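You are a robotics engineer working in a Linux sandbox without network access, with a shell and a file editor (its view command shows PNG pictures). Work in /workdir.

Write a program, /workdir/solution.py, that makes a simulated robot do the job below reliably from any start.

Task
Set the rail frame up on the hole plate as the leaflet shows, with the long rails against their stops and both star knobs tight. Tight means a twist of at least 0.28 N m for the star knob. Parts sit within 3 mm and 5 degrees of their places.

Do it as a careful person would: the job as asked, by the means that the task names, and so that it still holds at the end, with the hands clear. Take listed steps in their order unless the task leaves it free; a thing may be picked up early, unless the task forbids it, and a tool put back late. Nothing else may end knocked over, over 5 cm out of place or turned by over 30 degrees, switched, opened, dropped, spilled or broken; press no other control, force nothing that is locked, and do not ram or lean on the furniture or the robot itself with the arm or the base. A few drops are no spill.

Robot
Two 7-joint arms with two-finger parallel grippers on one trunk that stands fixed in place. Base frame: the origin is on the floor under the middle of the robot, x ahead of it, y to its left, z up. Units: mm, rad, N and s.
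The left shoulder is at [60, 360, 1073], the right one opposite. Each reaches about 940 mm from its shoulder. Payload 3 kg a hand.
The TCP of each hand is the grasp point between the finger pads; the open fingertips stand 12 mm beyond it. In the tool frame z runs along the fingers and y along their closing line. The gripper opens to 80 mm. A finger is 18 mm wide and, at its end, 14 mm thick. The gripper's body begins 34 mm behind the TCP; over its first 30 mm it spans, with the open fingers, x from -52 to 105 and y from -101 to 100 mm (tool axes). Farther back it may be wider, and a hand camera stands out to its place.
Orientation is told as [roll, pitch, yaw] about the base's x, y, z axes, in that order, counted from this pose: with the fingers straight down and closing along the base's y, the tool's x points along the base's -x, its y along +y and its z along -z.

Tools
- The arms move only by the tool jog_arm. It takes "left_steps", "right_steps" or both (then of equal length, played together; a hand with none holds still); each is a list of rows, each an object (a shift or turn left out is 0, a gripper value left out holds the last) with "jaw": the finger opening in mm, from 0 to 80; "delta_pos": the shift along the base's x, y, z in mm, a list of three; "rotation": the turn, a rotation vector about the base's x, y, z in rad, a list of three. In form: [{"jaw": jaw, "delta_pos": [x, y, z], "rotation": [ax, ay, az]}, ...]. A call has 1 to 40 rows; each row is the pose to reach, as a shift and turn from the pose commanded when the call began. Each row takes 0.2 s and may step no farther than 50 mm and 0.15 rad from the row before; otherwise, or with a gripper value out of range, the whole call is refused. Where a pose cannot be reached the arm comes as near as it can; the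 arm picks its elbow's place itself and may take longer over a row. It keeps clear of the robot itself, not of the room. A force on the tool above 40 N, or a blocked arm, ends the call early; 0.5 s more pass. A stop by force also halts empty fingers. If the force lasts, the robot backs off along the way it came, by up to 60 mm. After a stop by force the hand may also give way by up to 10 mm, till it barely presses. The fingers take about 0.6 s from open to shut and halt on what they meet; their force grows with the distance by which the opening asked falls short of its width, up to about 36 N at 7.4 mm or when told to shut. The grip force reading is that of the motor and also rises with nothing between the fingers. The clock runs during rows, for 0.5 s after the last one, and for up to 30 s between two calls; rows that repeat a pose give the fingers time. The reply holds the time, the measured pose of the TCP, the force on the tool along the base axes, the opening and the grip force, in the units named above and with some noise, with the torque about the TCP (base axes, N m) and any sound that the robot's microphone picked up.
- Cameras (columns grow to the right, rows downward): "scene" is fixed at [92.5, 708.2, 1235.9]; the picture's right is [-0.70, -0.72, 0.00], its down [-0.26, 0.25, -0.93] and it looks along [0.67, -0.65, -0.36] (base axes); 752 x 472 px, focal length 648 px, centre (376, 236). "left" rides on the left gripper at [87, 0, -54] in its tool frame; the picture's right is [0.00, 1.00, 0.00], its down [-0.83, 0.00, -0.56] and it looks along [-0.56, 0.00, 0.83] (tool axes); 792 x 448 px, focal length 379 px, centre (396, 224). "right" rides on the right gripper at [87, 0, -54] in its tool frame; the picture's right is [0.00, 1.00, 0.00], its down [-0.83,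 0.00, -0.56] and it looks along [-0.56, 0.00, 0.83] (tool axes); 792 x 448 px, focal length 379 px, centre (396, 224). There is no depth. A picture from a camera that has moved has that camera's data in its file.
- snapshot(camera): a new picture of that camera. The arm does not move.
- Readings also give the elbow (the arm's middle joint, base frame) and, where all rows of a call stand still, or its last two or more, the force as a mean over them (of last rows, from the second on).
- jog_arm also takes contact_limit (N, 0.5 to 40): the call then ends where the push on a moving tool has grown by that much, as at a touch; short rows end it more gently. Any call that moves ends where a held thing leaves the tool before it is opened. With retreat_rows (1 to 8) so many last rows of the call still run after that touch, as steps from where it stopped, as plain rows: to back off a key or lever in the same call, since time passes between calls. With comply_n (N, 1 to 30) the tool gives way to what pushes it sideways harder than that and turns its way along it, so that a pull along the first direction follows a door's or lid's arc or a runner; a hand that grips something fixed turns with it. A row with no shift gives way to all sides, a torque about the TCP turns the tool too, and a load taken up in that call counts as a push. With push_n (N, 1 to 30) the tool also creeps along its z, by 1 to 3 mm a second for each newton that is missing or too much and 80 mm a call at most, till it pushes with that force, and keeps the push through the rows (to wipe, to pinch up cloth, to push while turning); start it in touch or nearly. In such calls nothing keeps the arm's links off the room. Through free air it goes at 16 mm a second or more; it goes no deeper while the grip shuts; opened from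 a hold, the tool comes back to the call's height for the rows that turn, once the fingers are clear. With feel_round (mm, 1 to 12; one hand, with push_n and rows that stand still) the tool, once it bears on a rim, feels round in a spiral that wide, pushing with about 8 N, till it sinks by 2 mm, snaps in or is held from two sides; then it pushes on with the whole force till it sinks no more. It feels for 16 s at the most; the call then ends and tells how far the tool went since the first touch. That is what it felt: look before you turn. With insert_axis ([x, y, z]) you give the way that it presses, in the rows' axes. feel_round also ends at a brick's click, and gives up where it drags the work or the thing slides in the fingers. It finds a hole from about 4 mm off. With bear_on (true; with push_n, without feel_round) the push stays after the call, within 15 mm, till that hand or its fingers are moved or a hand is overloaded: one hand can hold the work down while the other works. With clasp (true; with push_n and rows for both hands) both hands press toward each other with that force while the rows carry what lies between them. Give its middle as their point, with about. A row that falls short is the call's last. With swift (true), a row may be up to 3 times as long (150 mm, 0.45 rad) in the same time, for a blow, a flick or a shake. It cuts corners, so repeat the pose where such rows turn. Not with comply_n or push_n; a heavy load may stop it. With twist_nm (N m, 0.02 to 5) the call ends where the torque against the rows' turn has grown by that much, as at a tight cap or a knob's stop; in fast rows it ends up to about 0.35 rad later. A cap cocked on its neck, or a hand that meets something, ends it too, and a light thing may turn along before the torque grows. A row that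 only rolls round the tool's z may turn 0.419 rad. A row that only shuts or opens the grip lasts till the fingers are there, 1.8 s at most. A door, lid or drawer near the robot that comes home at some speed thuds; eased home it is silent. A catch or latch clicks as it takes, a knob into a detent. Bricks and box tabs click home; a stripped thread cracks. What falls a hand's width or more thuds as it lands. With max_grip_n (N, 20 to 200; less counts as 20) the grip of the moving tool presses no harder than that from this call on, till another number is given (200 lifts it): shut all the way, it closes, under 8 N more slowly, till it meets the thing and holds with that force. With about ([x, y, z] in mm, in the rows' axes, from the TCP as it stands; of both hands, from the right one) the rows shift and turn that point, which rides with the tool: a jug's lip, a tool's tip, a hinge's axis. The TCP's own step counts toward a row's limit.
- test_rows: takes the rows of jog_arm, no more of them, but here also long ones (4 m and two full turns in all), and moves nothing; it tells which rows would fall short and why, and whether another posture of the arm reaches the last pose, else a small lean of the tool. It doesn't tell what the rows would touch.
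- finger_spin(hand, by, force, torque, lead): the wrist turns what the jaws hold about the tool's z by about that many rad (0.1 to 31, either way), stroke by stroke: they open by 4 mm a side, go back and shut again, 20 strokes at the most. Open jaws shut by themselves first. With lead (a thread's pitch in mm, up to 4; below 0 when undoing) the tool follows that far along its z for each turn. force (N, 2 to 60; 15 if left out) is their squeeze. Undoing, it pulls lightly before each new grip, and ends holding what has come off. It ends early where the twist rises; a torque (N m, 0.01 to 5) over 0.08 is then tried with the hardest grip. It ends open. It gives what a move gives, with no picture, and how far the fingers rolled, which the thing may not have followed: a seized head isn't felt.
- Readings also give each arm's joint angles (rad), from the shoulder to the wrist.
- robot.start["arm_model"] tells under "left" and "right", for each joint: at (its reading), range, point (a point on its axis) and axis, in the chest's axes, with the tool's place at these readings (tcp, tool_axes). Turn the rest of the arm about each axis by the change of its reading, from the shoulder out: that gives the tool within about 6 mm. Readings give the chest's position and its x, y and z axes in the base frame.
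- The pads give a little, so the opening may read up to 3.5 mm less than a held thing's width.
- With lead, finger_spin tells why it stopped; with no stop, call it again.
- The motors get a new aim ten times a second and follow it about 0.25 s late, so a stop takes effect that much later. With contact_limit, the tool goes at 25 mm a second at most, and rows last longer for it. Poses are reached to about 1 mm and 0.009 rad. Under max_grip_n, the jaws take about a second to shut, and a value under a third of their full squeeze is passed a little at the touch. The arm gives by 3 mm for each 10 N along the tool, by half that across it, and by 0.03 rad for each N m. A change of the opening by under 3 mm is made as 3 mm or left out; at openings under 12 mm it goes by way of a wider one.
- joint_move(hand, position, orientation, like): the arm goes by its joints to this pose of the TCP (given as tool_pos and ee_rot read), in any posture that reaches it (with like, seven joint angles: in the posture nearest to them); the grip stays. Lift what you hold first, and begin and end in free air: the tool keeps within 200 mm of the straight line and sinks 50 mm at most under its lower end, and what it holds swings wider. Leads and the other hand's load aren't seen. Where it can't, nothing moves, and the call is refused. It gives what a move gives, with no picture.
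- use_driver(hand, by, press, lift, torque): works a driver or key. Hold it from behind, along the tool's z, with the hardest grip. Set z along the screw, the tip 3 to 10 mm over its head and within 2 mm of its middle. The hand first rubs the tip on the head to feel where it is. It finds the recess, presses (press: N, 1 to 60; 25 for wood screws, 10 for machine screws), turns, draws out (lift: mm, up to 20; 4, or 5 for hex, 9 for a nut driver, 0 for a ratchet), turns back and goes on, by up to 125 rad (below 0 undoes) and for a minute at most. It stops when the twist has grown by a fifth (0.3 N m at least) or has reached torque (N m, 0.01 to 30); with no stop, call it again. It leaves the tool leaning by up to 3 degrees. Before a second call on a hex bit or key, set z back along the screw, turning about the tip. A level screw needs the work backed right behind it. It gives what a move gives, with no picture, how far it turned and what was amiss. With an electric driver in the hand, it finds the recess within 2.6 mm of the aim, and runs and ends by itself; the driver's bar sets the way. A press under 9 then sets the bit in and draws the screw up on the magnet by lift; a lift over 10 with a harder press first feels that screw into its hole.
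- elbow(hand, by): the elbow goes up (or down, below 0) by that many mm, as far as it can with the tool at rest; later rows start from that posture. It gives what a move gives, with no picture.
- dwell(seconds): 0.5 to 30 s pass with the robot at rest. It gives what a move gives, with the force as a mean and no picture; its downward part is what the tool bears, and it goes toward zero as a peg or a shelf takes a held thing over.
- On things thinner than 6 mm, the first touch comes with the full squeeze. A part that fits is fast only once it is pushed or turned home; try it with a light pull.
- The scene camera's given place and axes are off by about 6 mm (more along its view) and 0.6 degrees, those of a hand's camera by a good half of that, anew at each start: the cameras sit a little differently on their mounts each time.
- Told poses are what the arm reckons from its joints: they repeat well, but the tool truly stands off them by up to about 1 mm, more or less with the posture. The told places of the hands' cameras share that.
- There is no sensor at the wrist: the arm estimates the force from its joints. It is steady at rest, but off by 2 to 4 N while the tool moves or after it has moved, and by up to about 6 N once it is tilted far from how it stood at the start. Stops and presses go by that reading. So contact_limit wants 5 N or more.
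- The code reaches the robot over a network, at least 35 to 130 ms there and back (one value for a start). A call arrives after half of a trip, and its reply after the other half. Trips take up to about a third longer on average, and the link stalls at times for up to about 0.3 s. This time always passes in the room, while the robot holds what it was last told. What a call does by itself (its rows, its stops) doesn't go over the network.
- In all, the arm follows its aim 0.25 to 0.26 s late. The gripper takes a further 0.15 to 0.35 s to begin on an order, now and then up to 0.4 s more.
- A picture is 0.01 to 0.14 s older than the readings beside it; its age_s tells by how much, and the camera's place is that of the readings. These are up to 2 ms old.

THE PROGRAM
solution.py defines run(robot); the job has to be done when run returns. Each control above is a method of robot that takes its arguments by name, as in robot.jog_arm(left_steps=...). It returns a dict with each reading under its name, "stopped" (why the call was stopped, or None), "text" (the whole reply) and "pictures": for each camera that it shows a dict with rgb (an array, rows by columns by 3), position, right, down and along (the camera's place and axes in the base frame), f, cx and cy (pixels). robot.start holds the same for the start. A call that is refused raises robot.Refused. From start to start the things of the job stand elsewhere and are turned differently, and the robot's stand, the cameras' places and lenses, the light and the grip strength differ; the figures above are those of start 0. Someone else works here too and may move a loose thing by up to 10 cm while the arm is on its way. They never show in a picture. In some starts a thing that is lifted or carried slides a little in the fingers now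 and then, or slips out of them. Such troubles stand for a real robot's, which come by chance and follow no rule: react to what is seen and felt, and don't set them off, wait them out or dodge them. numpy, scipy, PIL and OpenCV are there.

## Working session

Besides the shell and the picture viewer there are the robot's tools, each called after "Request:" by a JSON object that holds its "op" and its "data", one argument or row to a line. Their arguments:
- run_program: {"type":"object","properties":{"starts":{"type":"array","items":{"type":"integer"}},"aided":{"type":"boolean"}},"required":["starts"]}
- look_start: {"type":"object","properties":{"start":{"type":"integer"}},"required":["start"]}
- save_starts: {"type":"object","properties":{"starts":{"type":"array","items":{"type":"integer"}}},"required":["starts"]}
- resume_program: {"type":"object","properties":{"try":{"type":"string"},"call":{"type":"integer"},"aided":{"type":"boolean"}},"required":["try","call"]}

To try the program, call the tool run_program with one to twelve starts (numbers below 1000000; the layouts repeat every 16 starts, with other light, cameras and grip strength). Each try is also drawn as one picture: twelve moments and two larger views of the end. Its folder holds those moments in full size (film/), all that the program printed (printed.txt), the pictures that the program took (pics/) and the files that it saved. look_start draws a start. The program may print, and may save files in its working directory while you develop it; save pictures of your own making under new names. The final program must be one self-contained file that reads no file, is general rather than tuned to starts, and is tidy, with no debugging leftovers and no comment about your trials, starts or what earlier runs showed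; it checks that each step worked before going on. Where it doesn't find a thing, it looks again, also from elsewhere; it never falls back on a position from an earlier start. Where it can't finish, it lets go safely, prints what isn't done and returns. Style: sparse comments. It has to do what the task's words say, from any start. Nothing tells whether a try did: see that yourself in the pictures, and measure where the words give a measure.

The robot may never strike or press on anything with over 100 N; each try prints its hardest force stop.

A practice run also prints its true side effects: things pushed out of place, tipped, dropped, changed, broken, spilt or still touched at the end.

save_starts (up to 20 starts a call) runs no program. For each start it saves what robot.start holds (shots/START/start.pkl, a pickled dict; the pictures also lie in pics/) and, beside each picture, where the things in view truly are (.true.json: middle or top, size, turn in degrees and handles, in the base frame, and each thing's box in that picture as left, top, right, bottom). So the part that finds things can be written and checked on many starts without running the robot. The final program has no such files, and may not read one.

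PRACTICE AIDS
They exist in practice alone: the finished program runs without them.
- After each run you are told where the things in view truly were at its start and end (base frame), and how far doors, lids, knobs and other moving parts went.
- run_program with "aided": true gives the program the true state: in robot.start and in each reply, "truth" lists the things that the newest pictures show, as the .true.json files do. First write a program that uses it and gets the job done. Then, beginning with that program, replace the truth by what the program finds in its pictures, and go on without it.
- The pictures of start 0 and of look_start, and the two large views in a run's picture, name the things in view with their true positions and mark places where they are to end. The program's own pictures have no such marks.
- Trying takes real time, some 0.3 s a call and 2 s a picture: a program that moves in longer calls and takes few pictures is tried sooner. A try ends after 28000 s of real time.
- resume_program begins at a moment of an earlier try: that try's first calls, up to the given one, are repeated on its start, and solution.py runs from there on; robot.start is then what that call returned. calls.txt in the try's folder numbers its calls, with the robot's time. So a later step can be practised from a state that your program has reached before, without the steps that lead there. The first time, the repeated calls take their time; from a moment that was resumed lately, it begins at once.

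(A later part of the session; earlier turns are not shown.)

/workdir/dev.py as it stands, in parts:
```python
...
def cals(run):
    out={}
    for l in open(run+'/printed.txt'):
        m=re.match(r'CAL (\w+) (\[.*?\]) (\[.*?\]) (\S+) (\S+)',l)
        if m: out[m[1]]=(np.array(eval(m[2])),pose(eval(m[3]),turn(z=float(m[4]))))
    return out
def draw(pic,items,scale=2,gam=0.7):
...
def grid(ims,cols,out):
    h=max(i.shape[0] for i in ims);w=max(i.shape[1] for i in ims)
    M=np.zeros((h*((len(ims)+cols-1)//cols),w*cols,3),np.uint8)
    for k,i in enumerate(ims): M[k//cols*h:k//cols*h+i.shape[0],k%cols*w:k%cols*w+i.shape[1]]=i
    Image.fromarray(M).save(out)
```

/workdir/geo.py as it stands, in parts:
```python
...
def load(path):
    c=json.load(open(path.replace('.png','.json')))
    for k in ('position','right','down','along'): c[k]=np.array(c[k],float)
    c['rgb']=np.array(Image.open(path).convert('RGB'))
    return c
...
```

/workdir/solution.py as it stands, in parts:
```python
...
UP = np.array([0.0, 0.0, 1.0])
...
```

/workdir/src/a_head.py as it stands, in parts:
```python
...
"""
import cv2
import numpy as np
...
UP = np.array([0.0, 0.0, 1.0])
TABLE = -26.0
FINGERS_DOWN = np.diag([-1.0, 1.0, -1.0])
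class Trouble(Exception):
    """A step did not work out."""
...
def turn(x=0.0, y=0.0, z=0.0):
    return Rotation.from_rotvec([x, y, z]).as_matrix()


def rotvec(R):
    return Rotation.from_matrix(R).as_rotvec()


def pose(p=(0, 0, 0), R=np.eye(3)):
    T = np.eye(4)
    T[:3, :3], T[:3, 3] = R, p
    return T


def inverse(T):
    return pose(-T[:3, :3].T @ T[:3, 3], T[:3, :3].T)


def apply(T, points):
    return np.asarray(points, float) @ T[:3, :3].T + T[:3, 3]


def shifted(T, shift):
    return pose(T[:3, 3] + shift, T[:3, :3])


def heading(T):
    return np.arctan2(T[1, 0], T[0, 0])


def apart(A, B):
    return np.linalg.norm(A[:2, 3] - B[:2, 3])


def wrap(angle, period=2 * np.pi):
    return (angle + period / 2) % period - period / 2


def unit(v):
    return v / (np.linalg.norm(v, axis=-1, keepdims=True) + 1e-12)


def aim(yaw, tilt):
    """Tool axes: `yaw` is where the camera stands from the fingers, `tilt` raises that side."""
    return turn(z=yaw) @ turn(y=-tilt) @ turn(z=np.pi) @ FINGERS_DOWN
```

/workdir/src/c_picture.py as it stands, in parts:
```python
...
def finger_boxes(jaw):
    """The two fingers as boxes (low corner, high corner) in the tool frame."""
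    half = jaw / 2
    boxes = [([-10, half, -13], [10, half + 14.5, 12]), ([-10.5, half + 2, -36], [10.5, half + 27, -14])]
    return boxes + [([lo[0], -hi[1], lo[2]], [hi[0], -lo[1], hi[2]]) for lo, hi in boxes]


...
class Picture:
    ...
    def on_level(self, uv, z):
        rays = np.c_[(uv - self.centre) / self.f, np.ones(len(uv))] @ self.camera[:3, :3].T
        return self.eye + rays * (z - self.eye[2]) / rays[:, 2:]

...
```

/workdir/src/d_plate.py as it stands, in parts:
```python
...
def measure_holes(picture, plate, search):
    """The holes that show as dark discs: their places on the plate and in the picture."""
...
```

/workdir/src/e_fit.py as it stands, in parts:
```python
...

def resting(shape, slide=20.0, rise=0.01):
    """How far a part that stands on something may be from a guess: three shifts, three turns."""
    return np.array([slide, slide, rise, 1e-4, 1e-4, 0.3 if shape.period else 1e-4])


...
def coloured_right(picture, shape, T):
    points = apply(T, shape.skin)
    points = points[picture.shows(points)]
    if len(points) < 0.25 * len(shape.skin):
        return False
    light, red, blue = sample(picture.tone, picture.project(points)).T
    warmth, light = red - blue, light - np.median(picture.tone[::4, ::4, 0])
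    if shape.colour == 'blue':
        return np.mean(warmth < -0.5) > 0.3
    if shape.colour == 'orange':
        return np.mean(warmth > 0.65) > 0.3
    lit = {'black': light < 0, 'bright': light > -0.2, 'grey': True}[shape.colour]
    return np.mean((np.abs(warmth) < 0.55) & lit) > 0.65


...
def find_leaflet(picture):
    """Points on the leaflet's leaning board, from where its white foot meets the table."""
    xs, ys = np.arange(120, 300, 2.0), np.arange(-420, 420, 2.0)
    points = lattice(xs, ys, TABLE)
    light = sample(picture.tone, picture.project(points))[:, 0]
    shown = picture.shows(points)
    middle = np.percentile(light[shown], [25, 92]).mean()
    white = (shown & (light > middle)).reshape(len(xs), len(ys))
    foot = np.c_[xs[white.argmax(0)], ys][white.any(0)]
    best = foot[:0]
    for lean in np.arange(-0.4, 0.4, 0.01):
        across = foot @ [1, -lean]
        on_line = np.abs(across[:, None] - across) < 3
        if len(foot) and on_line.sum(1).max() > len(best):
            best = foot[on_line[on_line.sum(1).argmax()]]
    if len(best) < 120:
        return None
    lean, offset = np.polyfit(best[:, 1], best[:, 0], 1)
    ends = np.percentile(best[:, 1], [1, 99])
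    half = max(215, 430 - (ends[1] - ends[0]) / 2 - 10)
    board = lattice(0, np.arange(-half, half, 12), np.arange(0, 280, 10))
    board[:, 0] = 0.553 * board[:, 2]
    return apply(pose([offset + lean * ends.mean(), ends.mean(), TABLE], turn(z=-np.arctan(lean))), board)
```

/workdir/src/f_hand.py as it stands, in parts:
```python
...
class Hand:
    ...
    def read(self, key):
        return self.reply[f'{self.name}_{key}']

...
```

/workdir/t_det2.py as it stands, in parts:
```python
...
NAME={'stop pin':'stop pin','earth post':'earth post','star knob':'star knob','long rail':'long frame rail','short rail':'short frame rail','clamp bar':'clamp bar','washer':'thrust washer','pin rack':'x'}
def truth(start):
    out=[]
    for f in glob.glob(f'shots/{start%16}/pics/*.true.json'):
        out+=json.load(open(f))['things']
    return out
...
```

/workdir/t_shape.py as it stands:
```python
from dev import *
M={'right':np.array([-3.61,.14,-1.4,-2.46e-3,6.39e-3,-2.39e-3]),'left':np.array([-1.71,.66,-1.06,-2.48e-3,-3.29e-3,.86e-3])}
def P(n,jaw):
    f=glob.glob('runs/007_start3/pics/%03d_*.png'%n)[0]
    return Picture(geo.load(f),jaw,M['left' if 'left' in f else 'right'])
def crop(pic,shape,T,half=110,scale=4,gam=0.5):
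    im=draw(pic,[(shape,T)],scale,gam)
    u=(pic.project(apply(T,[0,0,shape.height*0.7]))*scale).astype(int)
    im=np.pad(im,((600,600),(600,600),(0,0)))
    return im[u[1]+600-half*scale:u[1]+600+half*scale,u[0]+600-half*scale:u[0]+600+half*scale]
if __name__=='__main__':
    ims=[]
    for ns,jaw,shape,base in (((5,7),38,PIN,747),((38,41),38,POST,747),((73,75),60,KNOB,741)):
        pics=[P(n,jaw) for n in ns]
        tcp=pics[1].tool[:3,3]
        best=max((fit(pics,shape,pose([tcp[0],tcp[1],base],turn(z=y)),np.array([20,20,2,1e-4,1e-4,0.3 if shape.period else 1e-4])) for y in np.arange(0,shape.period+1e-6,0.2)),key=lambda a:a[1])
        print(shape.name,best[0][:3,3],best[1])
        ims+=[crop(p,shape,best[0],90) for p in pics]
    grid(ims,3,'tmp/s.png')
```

View /workdir/tmp/s.png

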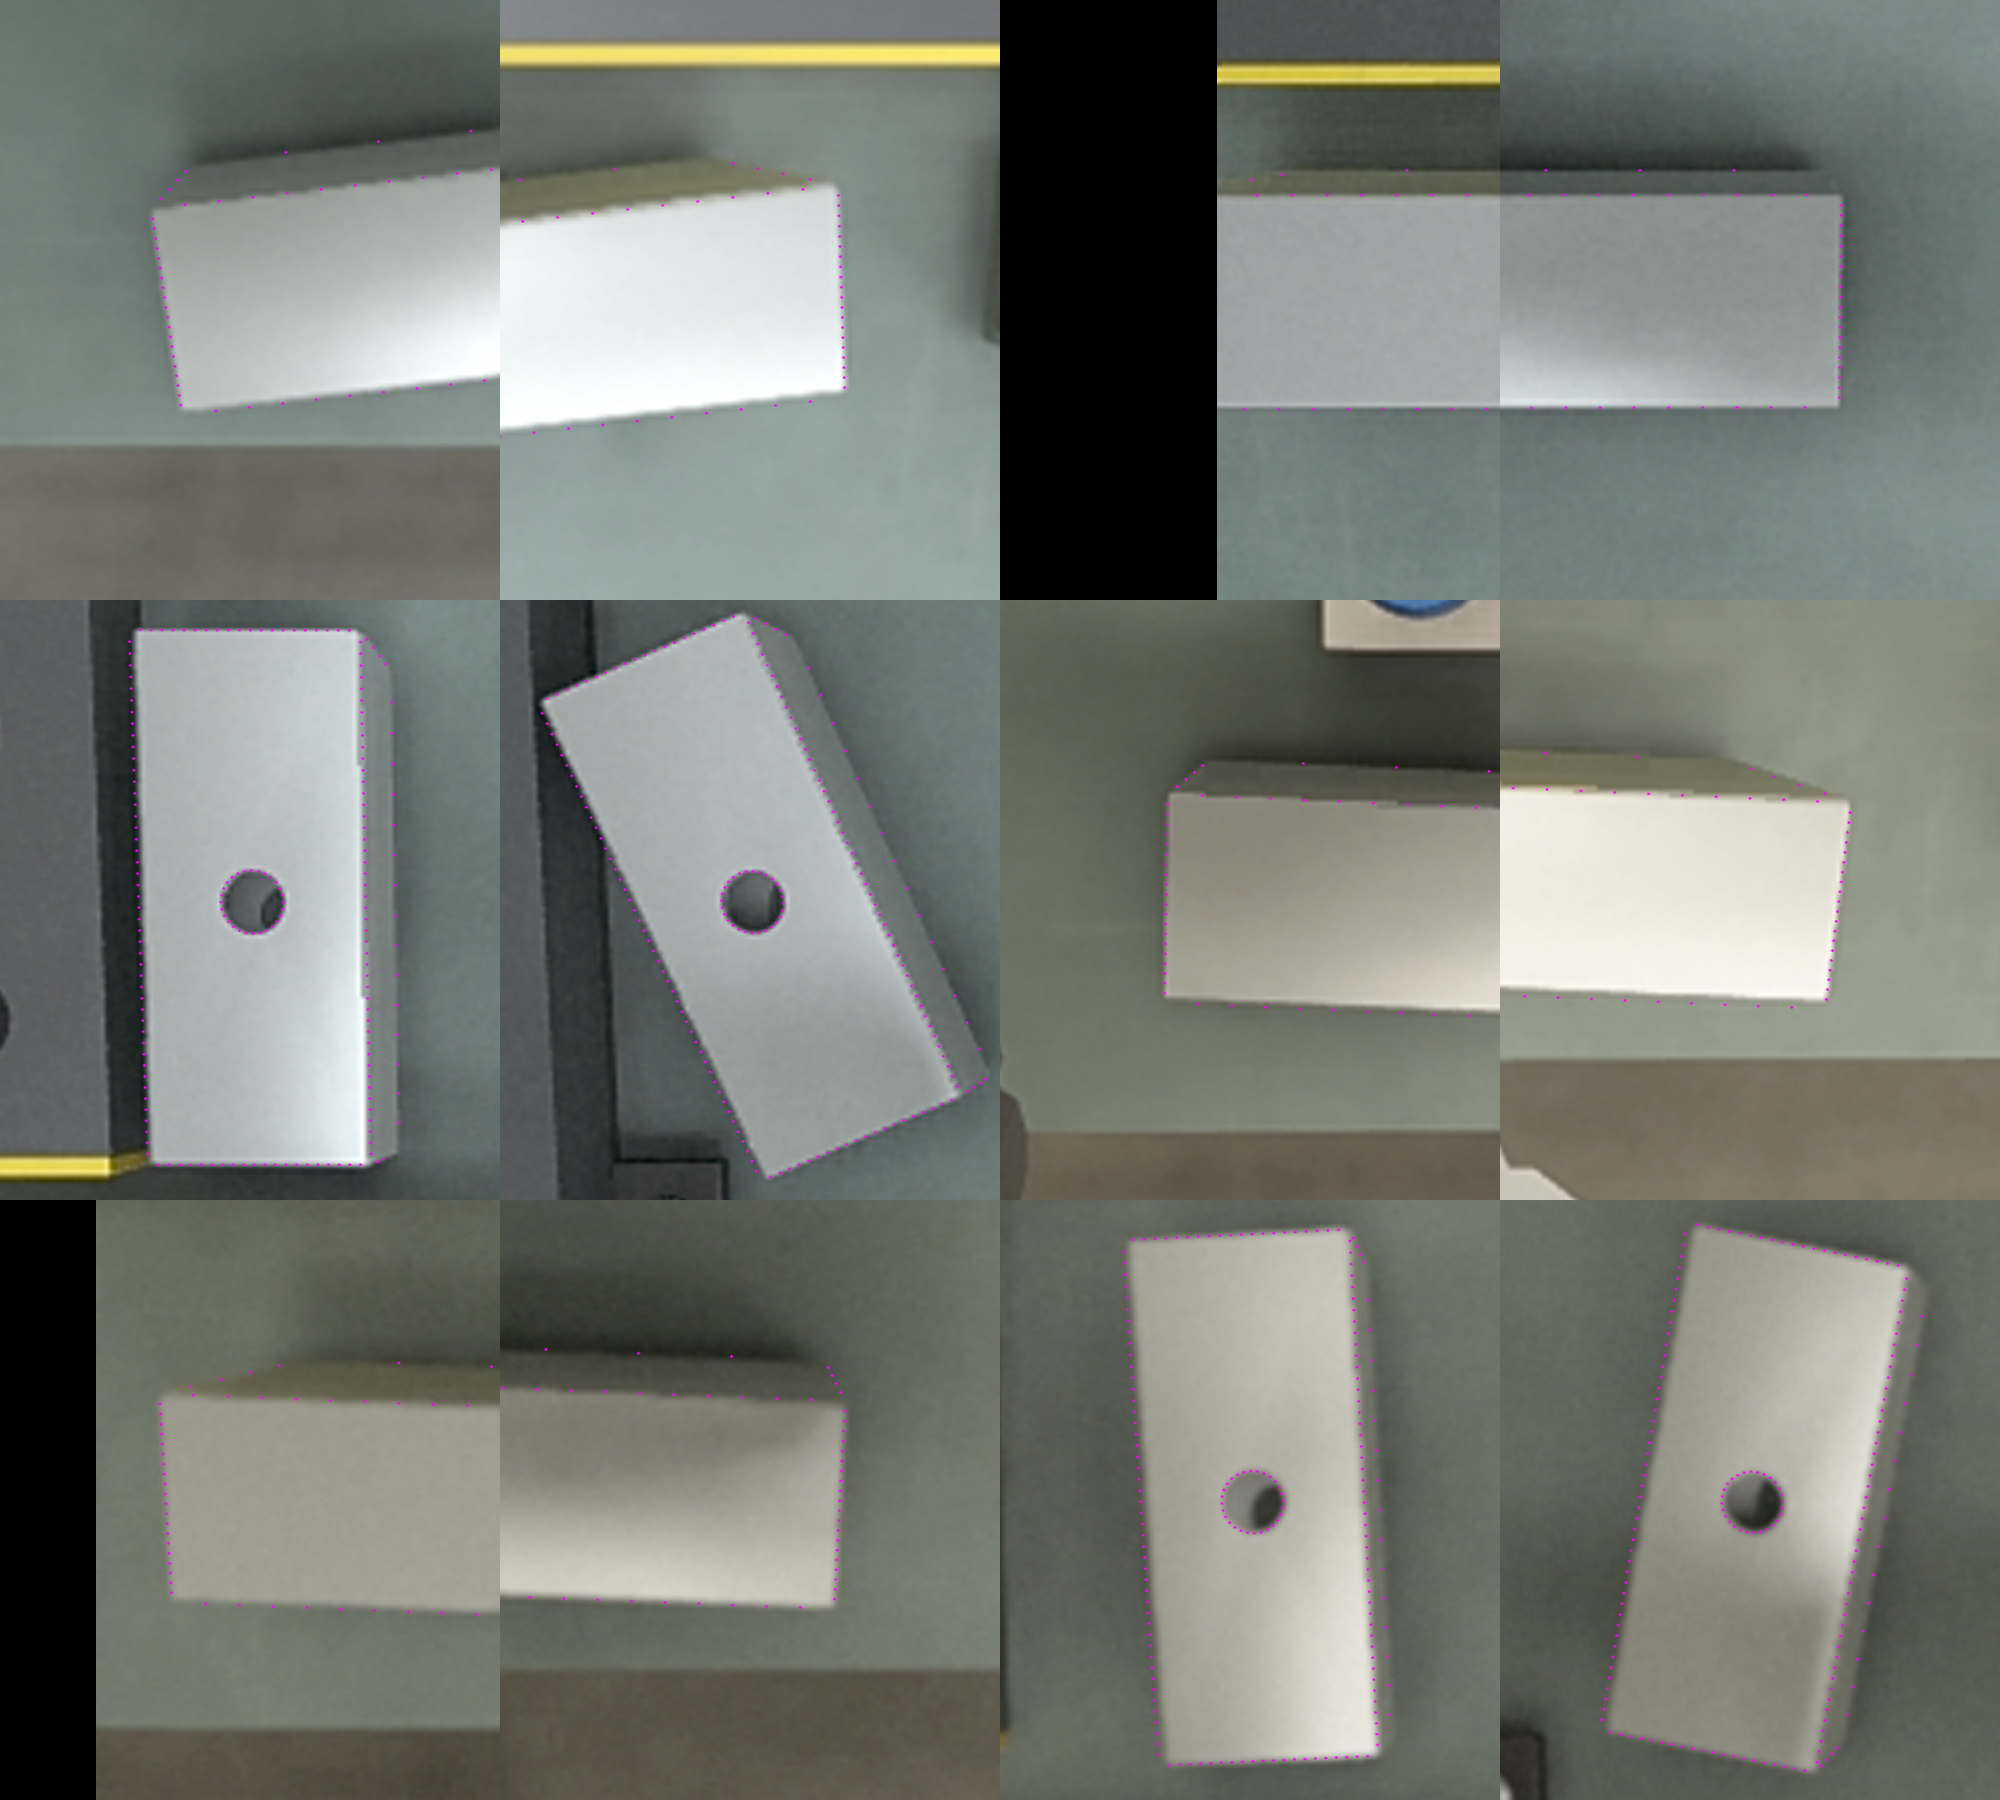

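```bash
cd /workdir && python - <<'EOF'
s=open('/workdir/src/b_shapes.py').read()
s=s.replace("length, width, height, hole=0.0):\n        self.name, self.colour, self.period","length, width, height, hole=0.0, bevel=0.0):\n        self.name, self.colour, self.period")
s=s.replace("* [length / 2, width / 2]\n","* [length / 2, width / 2 - bevel]\n")
s=s.replace("        self.length, self.width, self.height = length, width, height\n","        self.length, self.width, self.height = length, width, height\n        self.half = np.array([length, width - 2 * bevel, height]) / 2\n")
s=s.replace("""        half = np.array([self.length, self.width, self.height]) / 2
        return (half - np.abs(points - half * UP)).min(-1)""","""        return (self.half - np.abs(points - self.half * UP)).min(-1)""")
s=s.replace("* [length / 2, width / 2 - bevel]","* self.half[:2]")
open('/workdir/src/b_shapes.py','w').write(s)
EOF
cat > t_dim.py <<'EOF'
from dev import *
from t_det2 import truth
from t_shape import P
data={}
for st in (100,101,102,104,107,109,111,114):
    run=f'runs/008_start{st}';c=cals(run);tr=truth(st)
    for h in ('left','right'):
        allp=[Picture(geo.load(f),80,*c[h]) for f in sorted(glob.glob(run+f'/pics/*{h}.png'))[-8:]]
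        pics=allp[-2:]
        data.setdefault('stud',[]).append((allp[:6],pose([0,75 if h=='left' else -75,0])))
        for nm,z in (('long frame rail',-28),('short frame rail',-28),('clamp bar',-18),('thrust washer',-18),('earth post',-28)):
            done=[]
            for t in tr:
                if t['name']!=nm or t['centre'] in done or (t['centre'][1]>0)!=(h=='left'): continue
                done.append(t['centre'])
                G=pose([t['centre'][0]-780,t['centre'][1]+20,z],turn(z=np.radians(t['yaw'])))
                if nm=='earth post': G=G@pose(R=turn(z=np.pi/2))@pose([-75,25,0])
                data.setdefault(nm,[]).append((pics,G))
def sc(sh,nm,rise=0.7):
    r=[fit(p,sh,G,resting(sh,rise=rise)) for p,G in data[nm]]
    return np.mean([s for _,s in r]).round(3),np.min([s for _,s in r]).round(2),np.mean([T[2,3]-G[2,3] for (T,_),(p,G) in zip(r,data[nm])]).round(2)
for b in (0.3,0.6,0.9): print('bevel',b,sc(Block('','',93,40,30,11,b),'short frame rail'),sc(Block('','',324,40,30,0,b),'long frame rail'),sc(Block('','',160,25,12,11,b-.3),'clamp bar'))
for h in (10.5,11,11.5,12): print('washer',h,sc(Turned('','',[(0,15),(8,15)],(0,1),h),'thrust washer'))
for L,W in ((190,86),(190,90),(186,86),(194,88)): print('rack',L,W,sc(Block('','',L,W,26),'earth post'))
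for H in (61,62,63,64): print('stud',H,sc(Turned('','',[(0,5),(H-1,5),(H,4)],(1,2)),'stud',2))
EOF
time python t_dim.py
```

```text
bevel 0.3 (np.float64(0.777), np.float64(0.64), np.float64(-0.17)) (np.float64(0.84), np.float64(0.7), np.float64(0.17)) (np.float64(0.841), np.float64(0.65), np.float64(-0.14))
bevel 0.6 (np.float64(0.851), np.float64(0.7), np.float64(-0.09)) (np.float64(0.895), np.float64(0.77), np.float64(0.27)) (np.float64(0.728), np.float64(0.49), np.float64(-0.05))
bevel 0.9 (np.float64(0.822), np.float64(0.7), np.float64(0.09)) (np.float64(0.783), np.float64(0.58), np.float64(0.31)) (np.float64(0.505), np.float64(0.38), np.float64(-0.11))
washer 10.5 (np.float64(0.596), np.float64(0.5), np.float64(-0.1))
washer 11 (np.float64(0.622), np.float64(0.56), np.float64(-0.18))
washer 11.5 (np.float64(0.626), np.float64(0.58), np.float64(-0.23))
washer 12 (np.float64(0.6), np.float64(0.53), np.float64(-0.17))
rack 190 86 (np.float64(0.324), np.float64(0.26), np.float64(-0.11))
rack 190 90 (np.float64(0.308), np.float64(0.25), np.float64(-0.12))
rack 186 86 (np.float64(0.288), np.float64(0.21), np.float64(-0.07))
rack 194 88 (np.float64(0.43), np.float64(0.38), np.float64(0.1))
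stud 61 (np.float64(0.657), np.float64(0.59), np.float64(2.14))
stud 62 (np.float64(0.657), np.float64(0.59), np.float64(1.15))
stud 63 (np.float64(0.657), np.float64(0.59), np.float64(0.15))
stud 64 (np.float64(0.657), np.float64(0.59), np.float64(-0.84))
real	0m15.422s
user	0m13.555s
sys	0m1.937s
```

```bash
cd /workdir && sed -i '/^for b in/d;/^for h in (10/d;/^for H in/d;s/((190,86),(190,90),(186,86),(194,88))/[(l,w) for l in (192,194,196) for w in (84,86,88,90)]/' t_dim.py && python t_dim.py | sed 's/np.float64//g'
```

```text
rack 192 84 ((0.213), (0.16), (0.03))
rack 192 86 ((0.313), (0.25), (-0.05))
rack 192 88 ((0.314), (0.26), (-0.01))
rack 192 90 ((0.305), (0.25), (-0.02))
rack 194 84 ((0.329), (0.26), (0.14))
rack 194 86 ((0.422), (0.35), (0.08))
rack 194 88 ((0.43), (0.38), (0.1))
rack 194 90 ((0.414), (0.34), (0.06))
rack 196 84 ((0.257), (0.18), (-0.11))
rack 196 86 ((0.345), (0.24), (-0.09))
rack 196 88 ((0.341), (0.25), (-0.09))
rack 196 90 ((0.341), (0.28), (-0.22))
```

```bash
cd /workdir && sed -i '/^for L,W in/d' t_dim.py && cat >> t_dim.py <<'EOF'
sh=Block('','',194,88,26);ims=[]
for p,G in data['earth post'][:3]:
    T,s=fit(p[:1],sh,G,resting(sh,rise=0.7));ims.append(draw(p[0],[(sh,T)],3)[100:1300,800:1700])
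grid(ims,3,'tmp/s.png')
EOF
python t_dim.py
```

```text
(no output)
```

View /workdir/tmp/s.png

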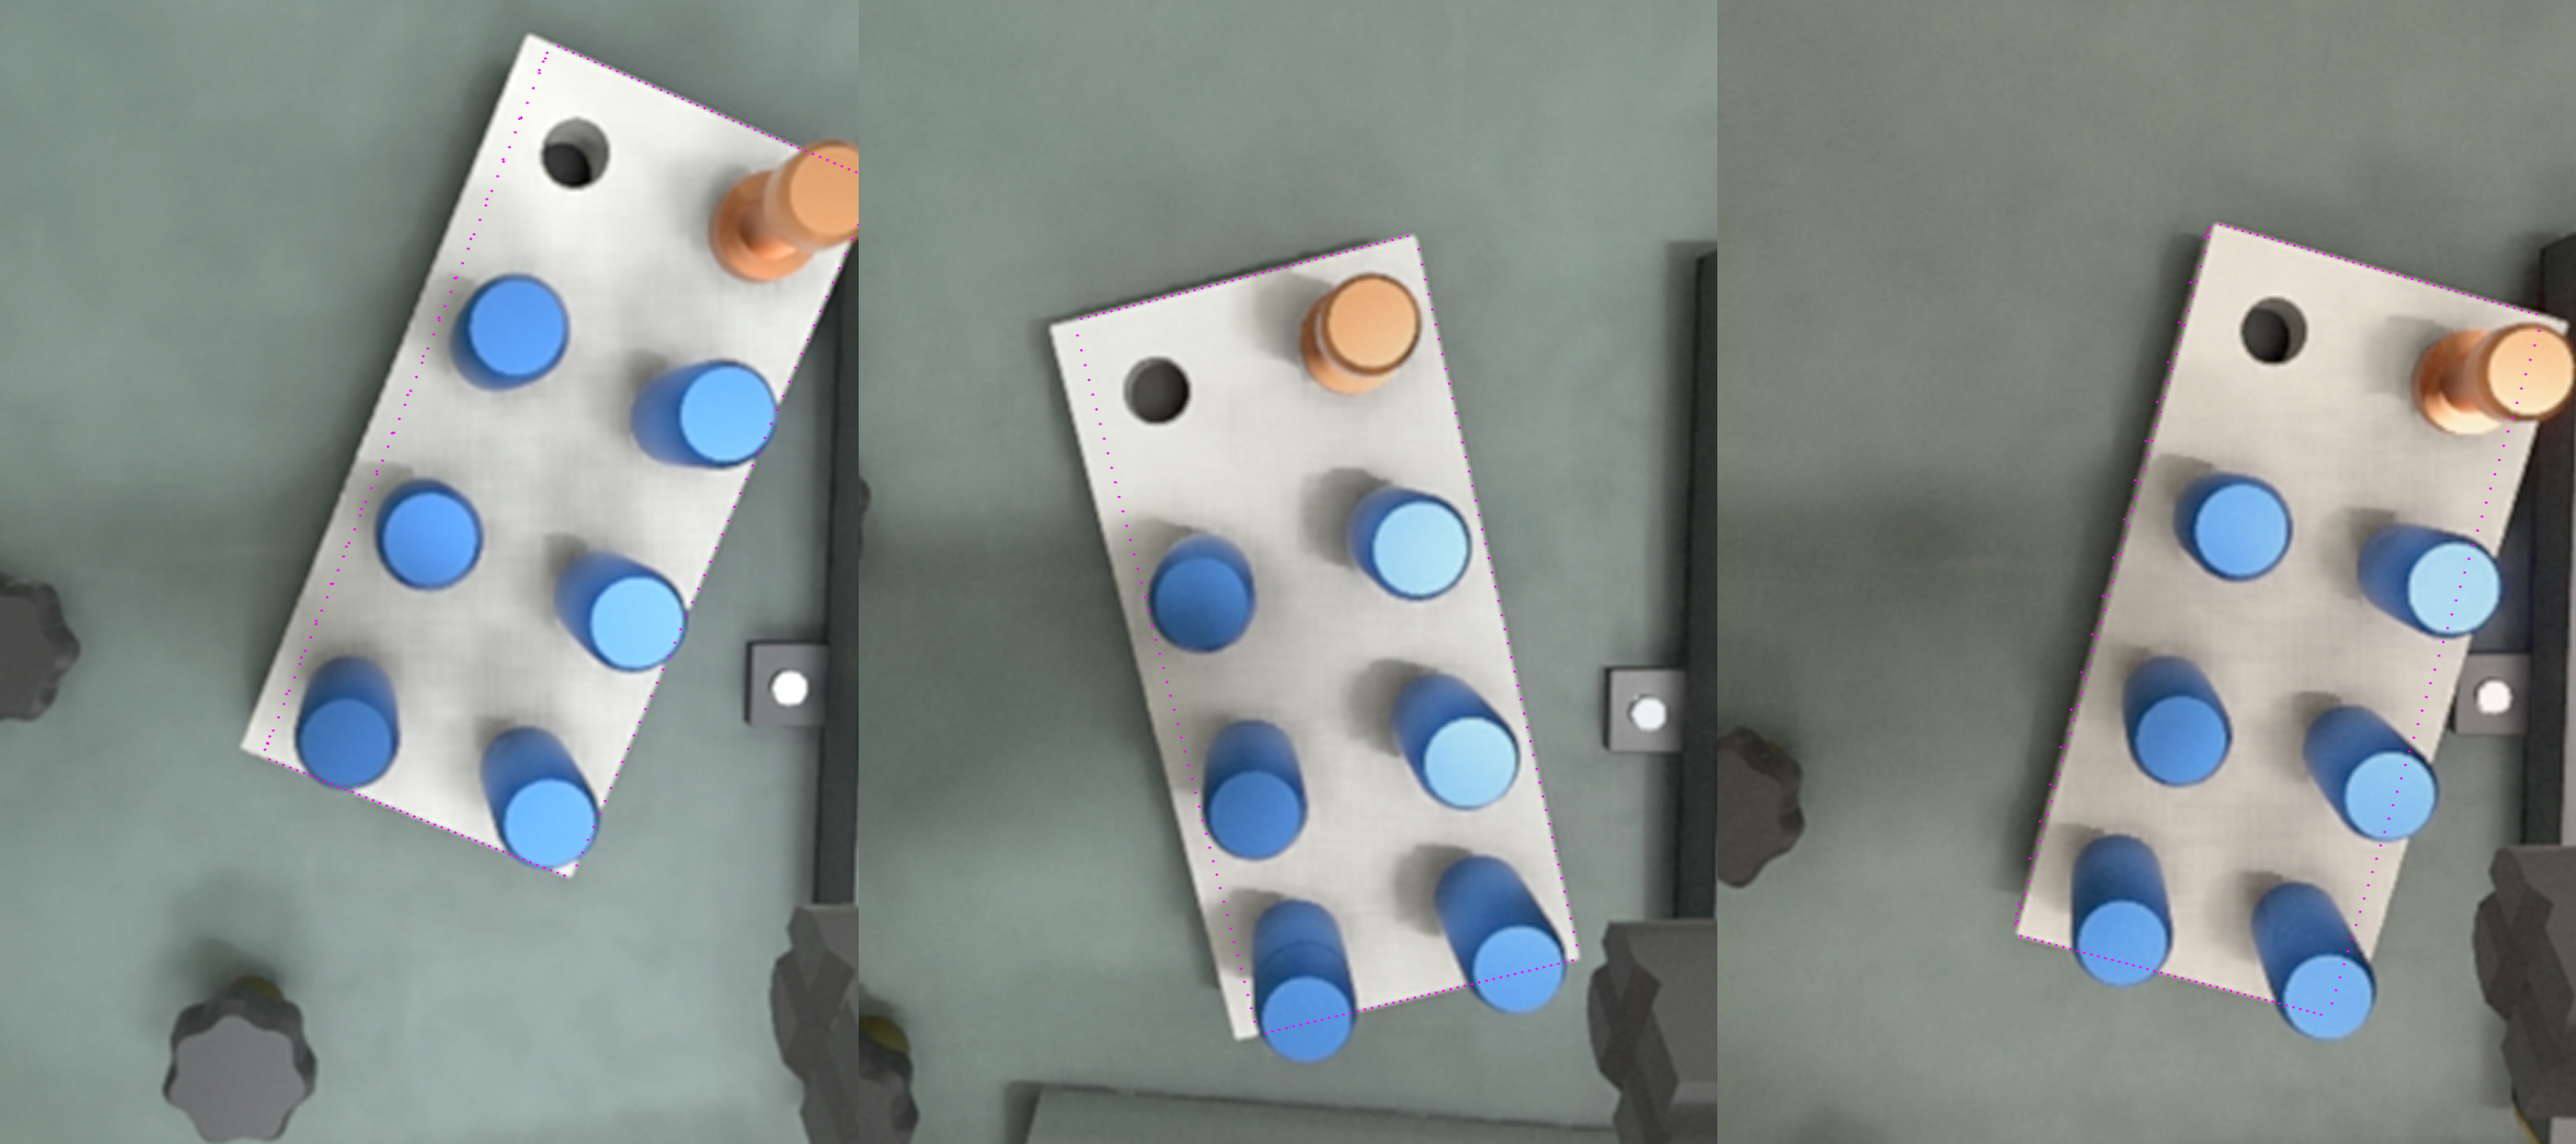

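```bash
cd /workdir && python - <<'EOF'
s=open('/workdir/src/b_shapes.py').read()
s=s.replace("[(0, 5), (62.5, 5), (63.5, 4)]","[(0, 5), (62, 5), (63, 4)]")
s=s.replace("93, 40, 30, hole=11)","93, 40, 30, hole=11, bevel=0.6)").replace("324, 40, 30)","324, 40, 30, bevel=0.6)")
s=s.replace("200, 90, 26)","194, 94, 26)").replace("250, 400, 26)","250, 400, 28)").replace("hole=11.0)","hole=11.3)")
s=s.replace("""class Part:
    def __init__(self, shape, where=None, fixed=False):
        self.shape, self.pose, self.fixed = shape, where, fixed
""","""class Part:
    def __init__(self, shape, where=None, placed=False):
        self.shape, self.pose, self.placed = shape, where, placed
""")
open('/workdir/src/b_shapes.py','w').write(s)
s=open('/workdir/src/a_head.py').read()
s=s.replace("TABLE = -26.0","TABLE = -28.0")
s=s.replace('''def heading(T):''','''def raised(T, height):
    return shifted(T, height * UP)


def spun(T, angle):
    return T @ pose(R=turn(z=angle))


def heading(T):''')
s=s.replace('''def wrap(''','''def lean(T):
    return np.arccos(min(1.0, abs(T[2, 2])))


def wrap(''')
open('/workdir/src/a_head.py','w').write(s)
s=open('/workdir/src/e_fit.py').read()
s=s.replace("rise=0.01","rise=0.6").replace("np.mean(warmth > 0.65) > 0.3","np.mean(warmth > 0.55) > 0.25")
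s=s.replace("for lean in","for skew in").replace("[1, -lean]","[1, -skew]").replace("lean, offset = np.poly","skew, offset = np.poly").replace("offset + lean *","offset + skew *").replace("np.arctan(lean)","np.arctan(skew)")
open('/workdir/src/e_fit.py','w').write(s)
s=open('/workdir/src/d_plate.py').read()
s=s.rstrip()+'''


def plate_offset(picture):
    """How far from where it is reckoned the plate appears in one picture."""
    holes, uv = measure_holes(picture, np.eye(4), 2.0)
    if len(holes) < 3:
        return np.zeros(3)
    return np.median(picture.on_level(uv, 0.0) - holes, axis=0)


'''
open('/workdir/src/d_plate.py','w').write(s)
EOF
cat > src/f_hand.py <<'EOF'
# ---------------------------------------------------------------- the hands

HAND_BOXES = [([-21, -102, -100], [21, 102, -34]), ([-53, -23, -85], [-20, 23, -39]),
              ([70, -24, -85], [106, 24, -42]), ([20, -12, -100], [80, 12, -60]),
              ([-55, -55, -260], [55, 55, -90])]
CRUISE = 135.0


def clearance(tool, jaw, cloud):
    """The least gap between a hand at this pose and the table or a cloud of points."""
    low, high = np.array(finger_boxes(jaw) + HAND_BOXES, np.float32).transpose(1, 0, 2)
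    middle, half = (low + high) / 2, (high - low) / 2
    gap = (apply(tool, middle)[:, 2] - half @ np.abs(tool[2, :3])).min() - TABLE
    local = apply(inverse(tool), cloud).astype(np.float32)
    for m, h in zip(middle, half):
        gap = (np.abs(local - m) - h).max(1).min(initial=gap)
    return gap


class Hand:
    def __init__(self, robot, name):
        self.robot, self.name = robot, name
        self.side = 1 if name == 'left' else -1
        self.plate = np.eye(4)
        self.mount = np.zeros(6)
        self.bias = np.zeros(3)
        self.reply = robot.start
        self.part = self.grip = None

    def read(self, key):
        return self.reply[f'{self.name}_{key}']

    @property
    def tool(self):
        R = Rotation.from_euler('xyz', self.read('ee_rot')).as_matrix() @ FINGERS_DOWN
        return inverse(self.plate) @ pose(np.array(self.read('tool_pos')) - self.bias, R)

    @property
    def shoulder(self):
        return apply(inverse(self.plate), [60.0, 360.0 * self.side, 1073.0])

    def look(self):
        raw = self.robot.snapshot(camera=self.name)['pictures'][self.name]
        picture = Picture(raw, self.read('opening'), self.mount, self.plate)
        self.bias = self.bias + 0.3 * self.plate[:3, :3] @ (self.tool[:3, 3] - picture.tool[:3, 3])
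        return picture

    def wrist(self, T):
        """How far the wrist is from the shoulder at a pose, and about how far its last joint is turned."""
        z = T[:3, 2]
        out = T[:3, 3] - 207 * z - self.shoulder
        radial = out - (out @ z) * z
        stretch = np.hypot(np.linalg.norm(radial) - 88, out @ z)
        roll = self.side * np.arctan2(radial @ T[:3, 1], -radial @ T[:3, 0])
        return stretch, 0.785 + wrap(roll - 0.785)

    def reaches(self, T):
        stretch, roll = self.wrist(T)
        return stretch < 712 and -2.0 < roll < 3.6

    def unwound(self, T):
        """A pose as place, yaw and lean, the yaw counted the way that the last joint allows."""
        z = T[:3, 2]
        swing = np.cross(-UP, z)
        swing = unit(swing) * np.arctan2(np.linalg.norm(swing), -z[2])
        yaw = heading(turn(*-swing) @ T[:3, :3] @ FINGERS_DOWN)
        out = T[:3, 3] - self.shoulder
        about = np.arctan2(out[1], out[0]) - self.side * self.wrist(T)[1]
        yaw = about + wrap(yaw - about)
        return np.r_[T[:3, 3], yaw, (turn(z=-yaw) @ swing)[:2]]

    def call(self, control, **arguments):
        self.reply = getattr(self.robot, control)(**arguments)
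        log_call(self, control, arguments)  #D
        return self.reply['stopped']

    def play(self, rows, **options):
        return self.call('jog_arm', **{f'{self.name}_steps': rows}, **options)

    def move(self, *poses, step=45.0, jaw=None, **options):
        """Goes through the poses in straight lines; returns why it stopped short, if it did."""
        start = self.tool
        stations = [self.unwound(T) for T in (start, *poses)]
        rows = []
        for a, b in zip(stations, stations[1:]):
            angle = abs(b[3] - a[3]) + np.linalg.norm(b[4:] - a[4:])
            count = int(max(np.linalg.norm(b[:3] - a[:3]) / step, angle / 0.125)) + 1
            shares = np.arange(1, count + 1) / count
            if count > 2 and step > 10:
                shares = np.r_[0.5, np.arange(1.5, count), count] / count
            for share in shares:
                x = a + share * (b - a)
                rows.append(pose(x[:3], turn(z=x[3]) @ turn(x[4], x[5]) @ FINGERS_DOWN))
        rows.append(rows[-1])
        to_base = self.plate[:3, :3]
        while rows:
            batch, rows = rows[:40], rows[40:]
            steps = [{'delta_pos': (to_base @ (T[:3, 3] - start[:3, 3])).tolist(),
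                      'rotation': (to_base @ rotvec(T[:3, :3] @ start[:3, :3].T)).tolist(),
                      **({} if jaw is None else {'jaw': float(jaw)})} for T in batch]
            stopped = self.play(steps, **options)
            if stopped:
                return stopped
            start = batch[-1]
        return None

    def miss(self, T):
        return np.linalg.norm(self.tool[:3, 3] - T[:3, 3])

    def settle(self, T, within=0.5):
        for _ in range(3):
            if self.miss(T) < within and np.linalg.norm(rotvec(T[:3, :3] @ self.tool[:3, :3].T)) < 0.006:
                break
            self.move(T, step=10)

    def travel(self, T, jaw=None):
        """Goes to a pose by way of a height that clears everything on the table."""
        here = self.tool
        near = apart(here, T) < 12 and np.linalg.norm(rotvec(T[:3, :3] @ here[:3, :3].T)) < 0.15
        way = [] if near else [raised(P, CRUISE - P[2, 3]) for P in (here, T) if P[2, 3] < CRUISE - 5]
        if way and here[2, 3] < CRUISE - 5 and jaw is not None:
            self.move(way.pop(0))
        stopped = self.move(*way, T, jaw=jaw)
        if not stopped and self.miss(T) > 4:
            stopped = self.move(T)
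        if stopped or self.miss(T) > 4:
            raise Trouble(f'the {self.name} hand did not get where it was sent')

    def feel_to(self, T, step=5.0, force=9.0):
        """Moves gently till it is there or touches something; returns how far it is from the pose."""
        for _ in range(3):
            before = self.miss(T)
            if not self.move(T, step=step, contact_limit=force) or not 1.5 < self.miss(T) < before - 1.5:
                break
        return self.miss(T)

    def set_jaw(self, jaw):
        self.play([{'jaw': float(jaw)}] * 2)
        return self.read('opening')

    def park(self):
        T = pose([-310, 490 * self.side, 260], aim(self.side * -0.9, 0.1))
        if self.miss(T) > 20:
            self.travel(T)


EOF
cat > src/g_plan.py <<'EOF'
# ---------------------------------------------------------------- grips

class Grip:
    """A way to hold a part: `tool` is the tool's pose in the part's frame."""

    def __init__(self, width, height, tilt, along=0.0, roll=0.0, yaw=0.0, cost=0.0):
        self.width, self.cost, self.jaw = width, cost, width + 11
        self.tool = pose([along, 0, height], aim(yaw, tilt))
        self.taking = pose([along, 0, height], turn(x=roll) @ aim(yaw, tilt))


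def graded(**choices):
    """Every mix of the choices, each given best first, at a cost that grows with its rank."""
    ranks = itertools.product(*(range(len(values)) for values in choices.values()))
    return [Grip(cost=0.4 * sum(rank), **{key: choices[key][i] for key, i in zip(choices, rank)}) for rank in ranks]


GRIPS = {
    PIN: graded(width=[25], height=[48], tilt=[0.42, 0.3, 0.58]),
    POST: graded(width=[22], height=[58], tilt=[0.42, 0.3, 0.58]),
    WASHER: graded(width=[30], height=[9], tilt=[0.3, 0.15, 0.45]),
    KNOB: graded(width=[42], height=[29], tilt=[0.0, 0.2, 0.4], yaw=[np.pi / 2]),
    BAR: graded(width=[25], height=[14], tilt=[0.3, 0.4, 0.15]),
    SHORT_RAIL: graded(width=[40], height=[28, 32], tilt=[0.36, 0.25, 0.48], along=[-12, -22, -32, 12, 25],
                       roll=[0, 0.1, -0.1, 0.2, -0.2]),
    LONG_RAIL: graded(width=[40], height=[25], tilt=[0.2, 0.0, 0.35, 0.45, -0.2]),
}


def spins(shape):
    """The turns about its own axis that leave a part looking the same to the fingers."""
    step = 0.16 if not shape.period else np.pi if isinstance(shape, Block) else shape.period / 2
    return np.arange(0, 2 * np.pi - 0.01, step)


def pose_cost(hand, tool, jaw, cloud):
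    if not hand.reaches(tool):
        return np.inf
    gap = min(clearance(tool, jaw, cloud), clearance(raised(tool, 22), jaw, cloud) + 1)
    stretch, roll = hand.wrist(tool)
    awkward = 0.25 * abs(roll - 2.8) + 0.05 * max(0, stretch - 695)
    return np.inf if gap < 0.5 else awkward + 0.3 * max(0, 4.5 - gap) ** 2


def best_tool(hand, where, shape, tool, jaw, cloud):
    """The cheapest of the like poses in which a hand can hold a part, with its cost."""
    options = (spun(where, angle) @ tool for angle in spins(shape))
    return min(((pose_cost(hand, T, jaw, cloud), T) for T in options), key=lambda option: option[0])


EOF
sed -i 's/^import cv2$/import itertools\n\nimport cv2/' src/a_head.py
cat > t_plan.py <<'EOF'
from dev import *
from t_det2 import truth,NAME
class Rb: start={}
H={n:Hand(Rb,n) for n in ('left','right')}
for h in H.values(): h.plate=pose([780,-20,768])
SH={'stop pin':PIN,'earth post':POST,'star knob':KNOB,'long frame rail':LONG_RAIL,'short frame rail':SHORT_RAIL,'clamp bar':BAR,'thrust washer':WASHER}
def parts(st):
    out={}
    for t in truth(st):
        if t['name'] in SH: out[tuple(t['centre'])]=Part(SH[t['name']],pose([t['centre'][0]-780,t['centre'][1]+20,t['foot_top_z'][0]-768],turn(z=np.radians(t['yaw']))))
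    return list(out.values())
fixed=[Part(PLATE,pose([0,0,-28])),Part(STUD,pose([0,75,0])),Part(STUD,pose([0,-75,0]))]
pins=[Part(PIN,pose([x,y,-20])) for x,y in ((100,125),(100,-125),(-100,125),(-100,-125),(50,175),(-50,175))]+[Part(POST,pose([0,-175,-20]))]
def cloud(ps,at):
    c=np.vstack([apply(p.pose,p.shape.cloud) for p in ps]);return c[np.linalg.norm(c[:,:2]-at[:2,3],axis=1)<150]
if __name__=='__main__':
  for st in range(16):
    ps=parts(st);out=[]
    for p in ps:
        if p.shape in (SHORT_RAIL,BAR,WASHER):
            cl=cloud(fixed+pins+ps,p.pose);best=(np.inf,None)
            tgt=pose([0,75,{SHORT_RAIL:0,BAR:30,WASHER:42}[p.shape]]);cl2=cloud(fixed+pins+[Part(p.shape,tgt)]+([Part(SHORT_RAIL,pose([0,75,0]))] if p.shape is not SHORT_RAIL else []),tgt)
            for g in sorted(GRIPS[p.shape],key=lambda g:g.cost):
                if g.cost>best[0]: break
                c,T=best_tool(H['right'],p.pose,p.shape,g.taking,g.jaw,cl)
                if c+g.cost<best[0]:
                    c2,T2=best_tool(H['right'],raised(tgt,2),p.shape,g.tool,g.jaw,cl2)
                    if c+c2+g.cost<best[0]: best=(c+c2+g.cost,g,T,c,c2)
            if best[1] is None: out.append('%s NONE %s %.0f'%(p.shape.name,p.pose[:2,3],np.degrees(heading(p.pose))))
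            elif best[0]>3: out.append('%s %.1f(%.1f %.1f) gap %.1f %s'%(p.shape.name[:5],best[0],best[3],best[4],clearance(best[2],best[1].jaw,cl),best[1].tool[:3,3]))
    print(st,out)
EOF
time python t_plan.py
```

```text
0 []
1 ['short rail NONE [  73. -230.] -13']
2 []
3 []
4 ['short rail NONE [ -80. -228.] 0']
5 []
6 []
7 []
8 ['clamp bar NONE [  98. -366.] 24', 'clamp bar NONE [ 120. -416.] 24']
9 []
10 []
11 []
12 []
13 []
14 ['short 5.6(0.3 3.7) gap 3.6 [12.  0. 32.]']
15 ['clamp bar NONE [  54. -373.] 20', 'clamp bar NONE [  73. -425.] 20']
real	0m2.532s
user	0m2.678s
sys	0m0.048s
```

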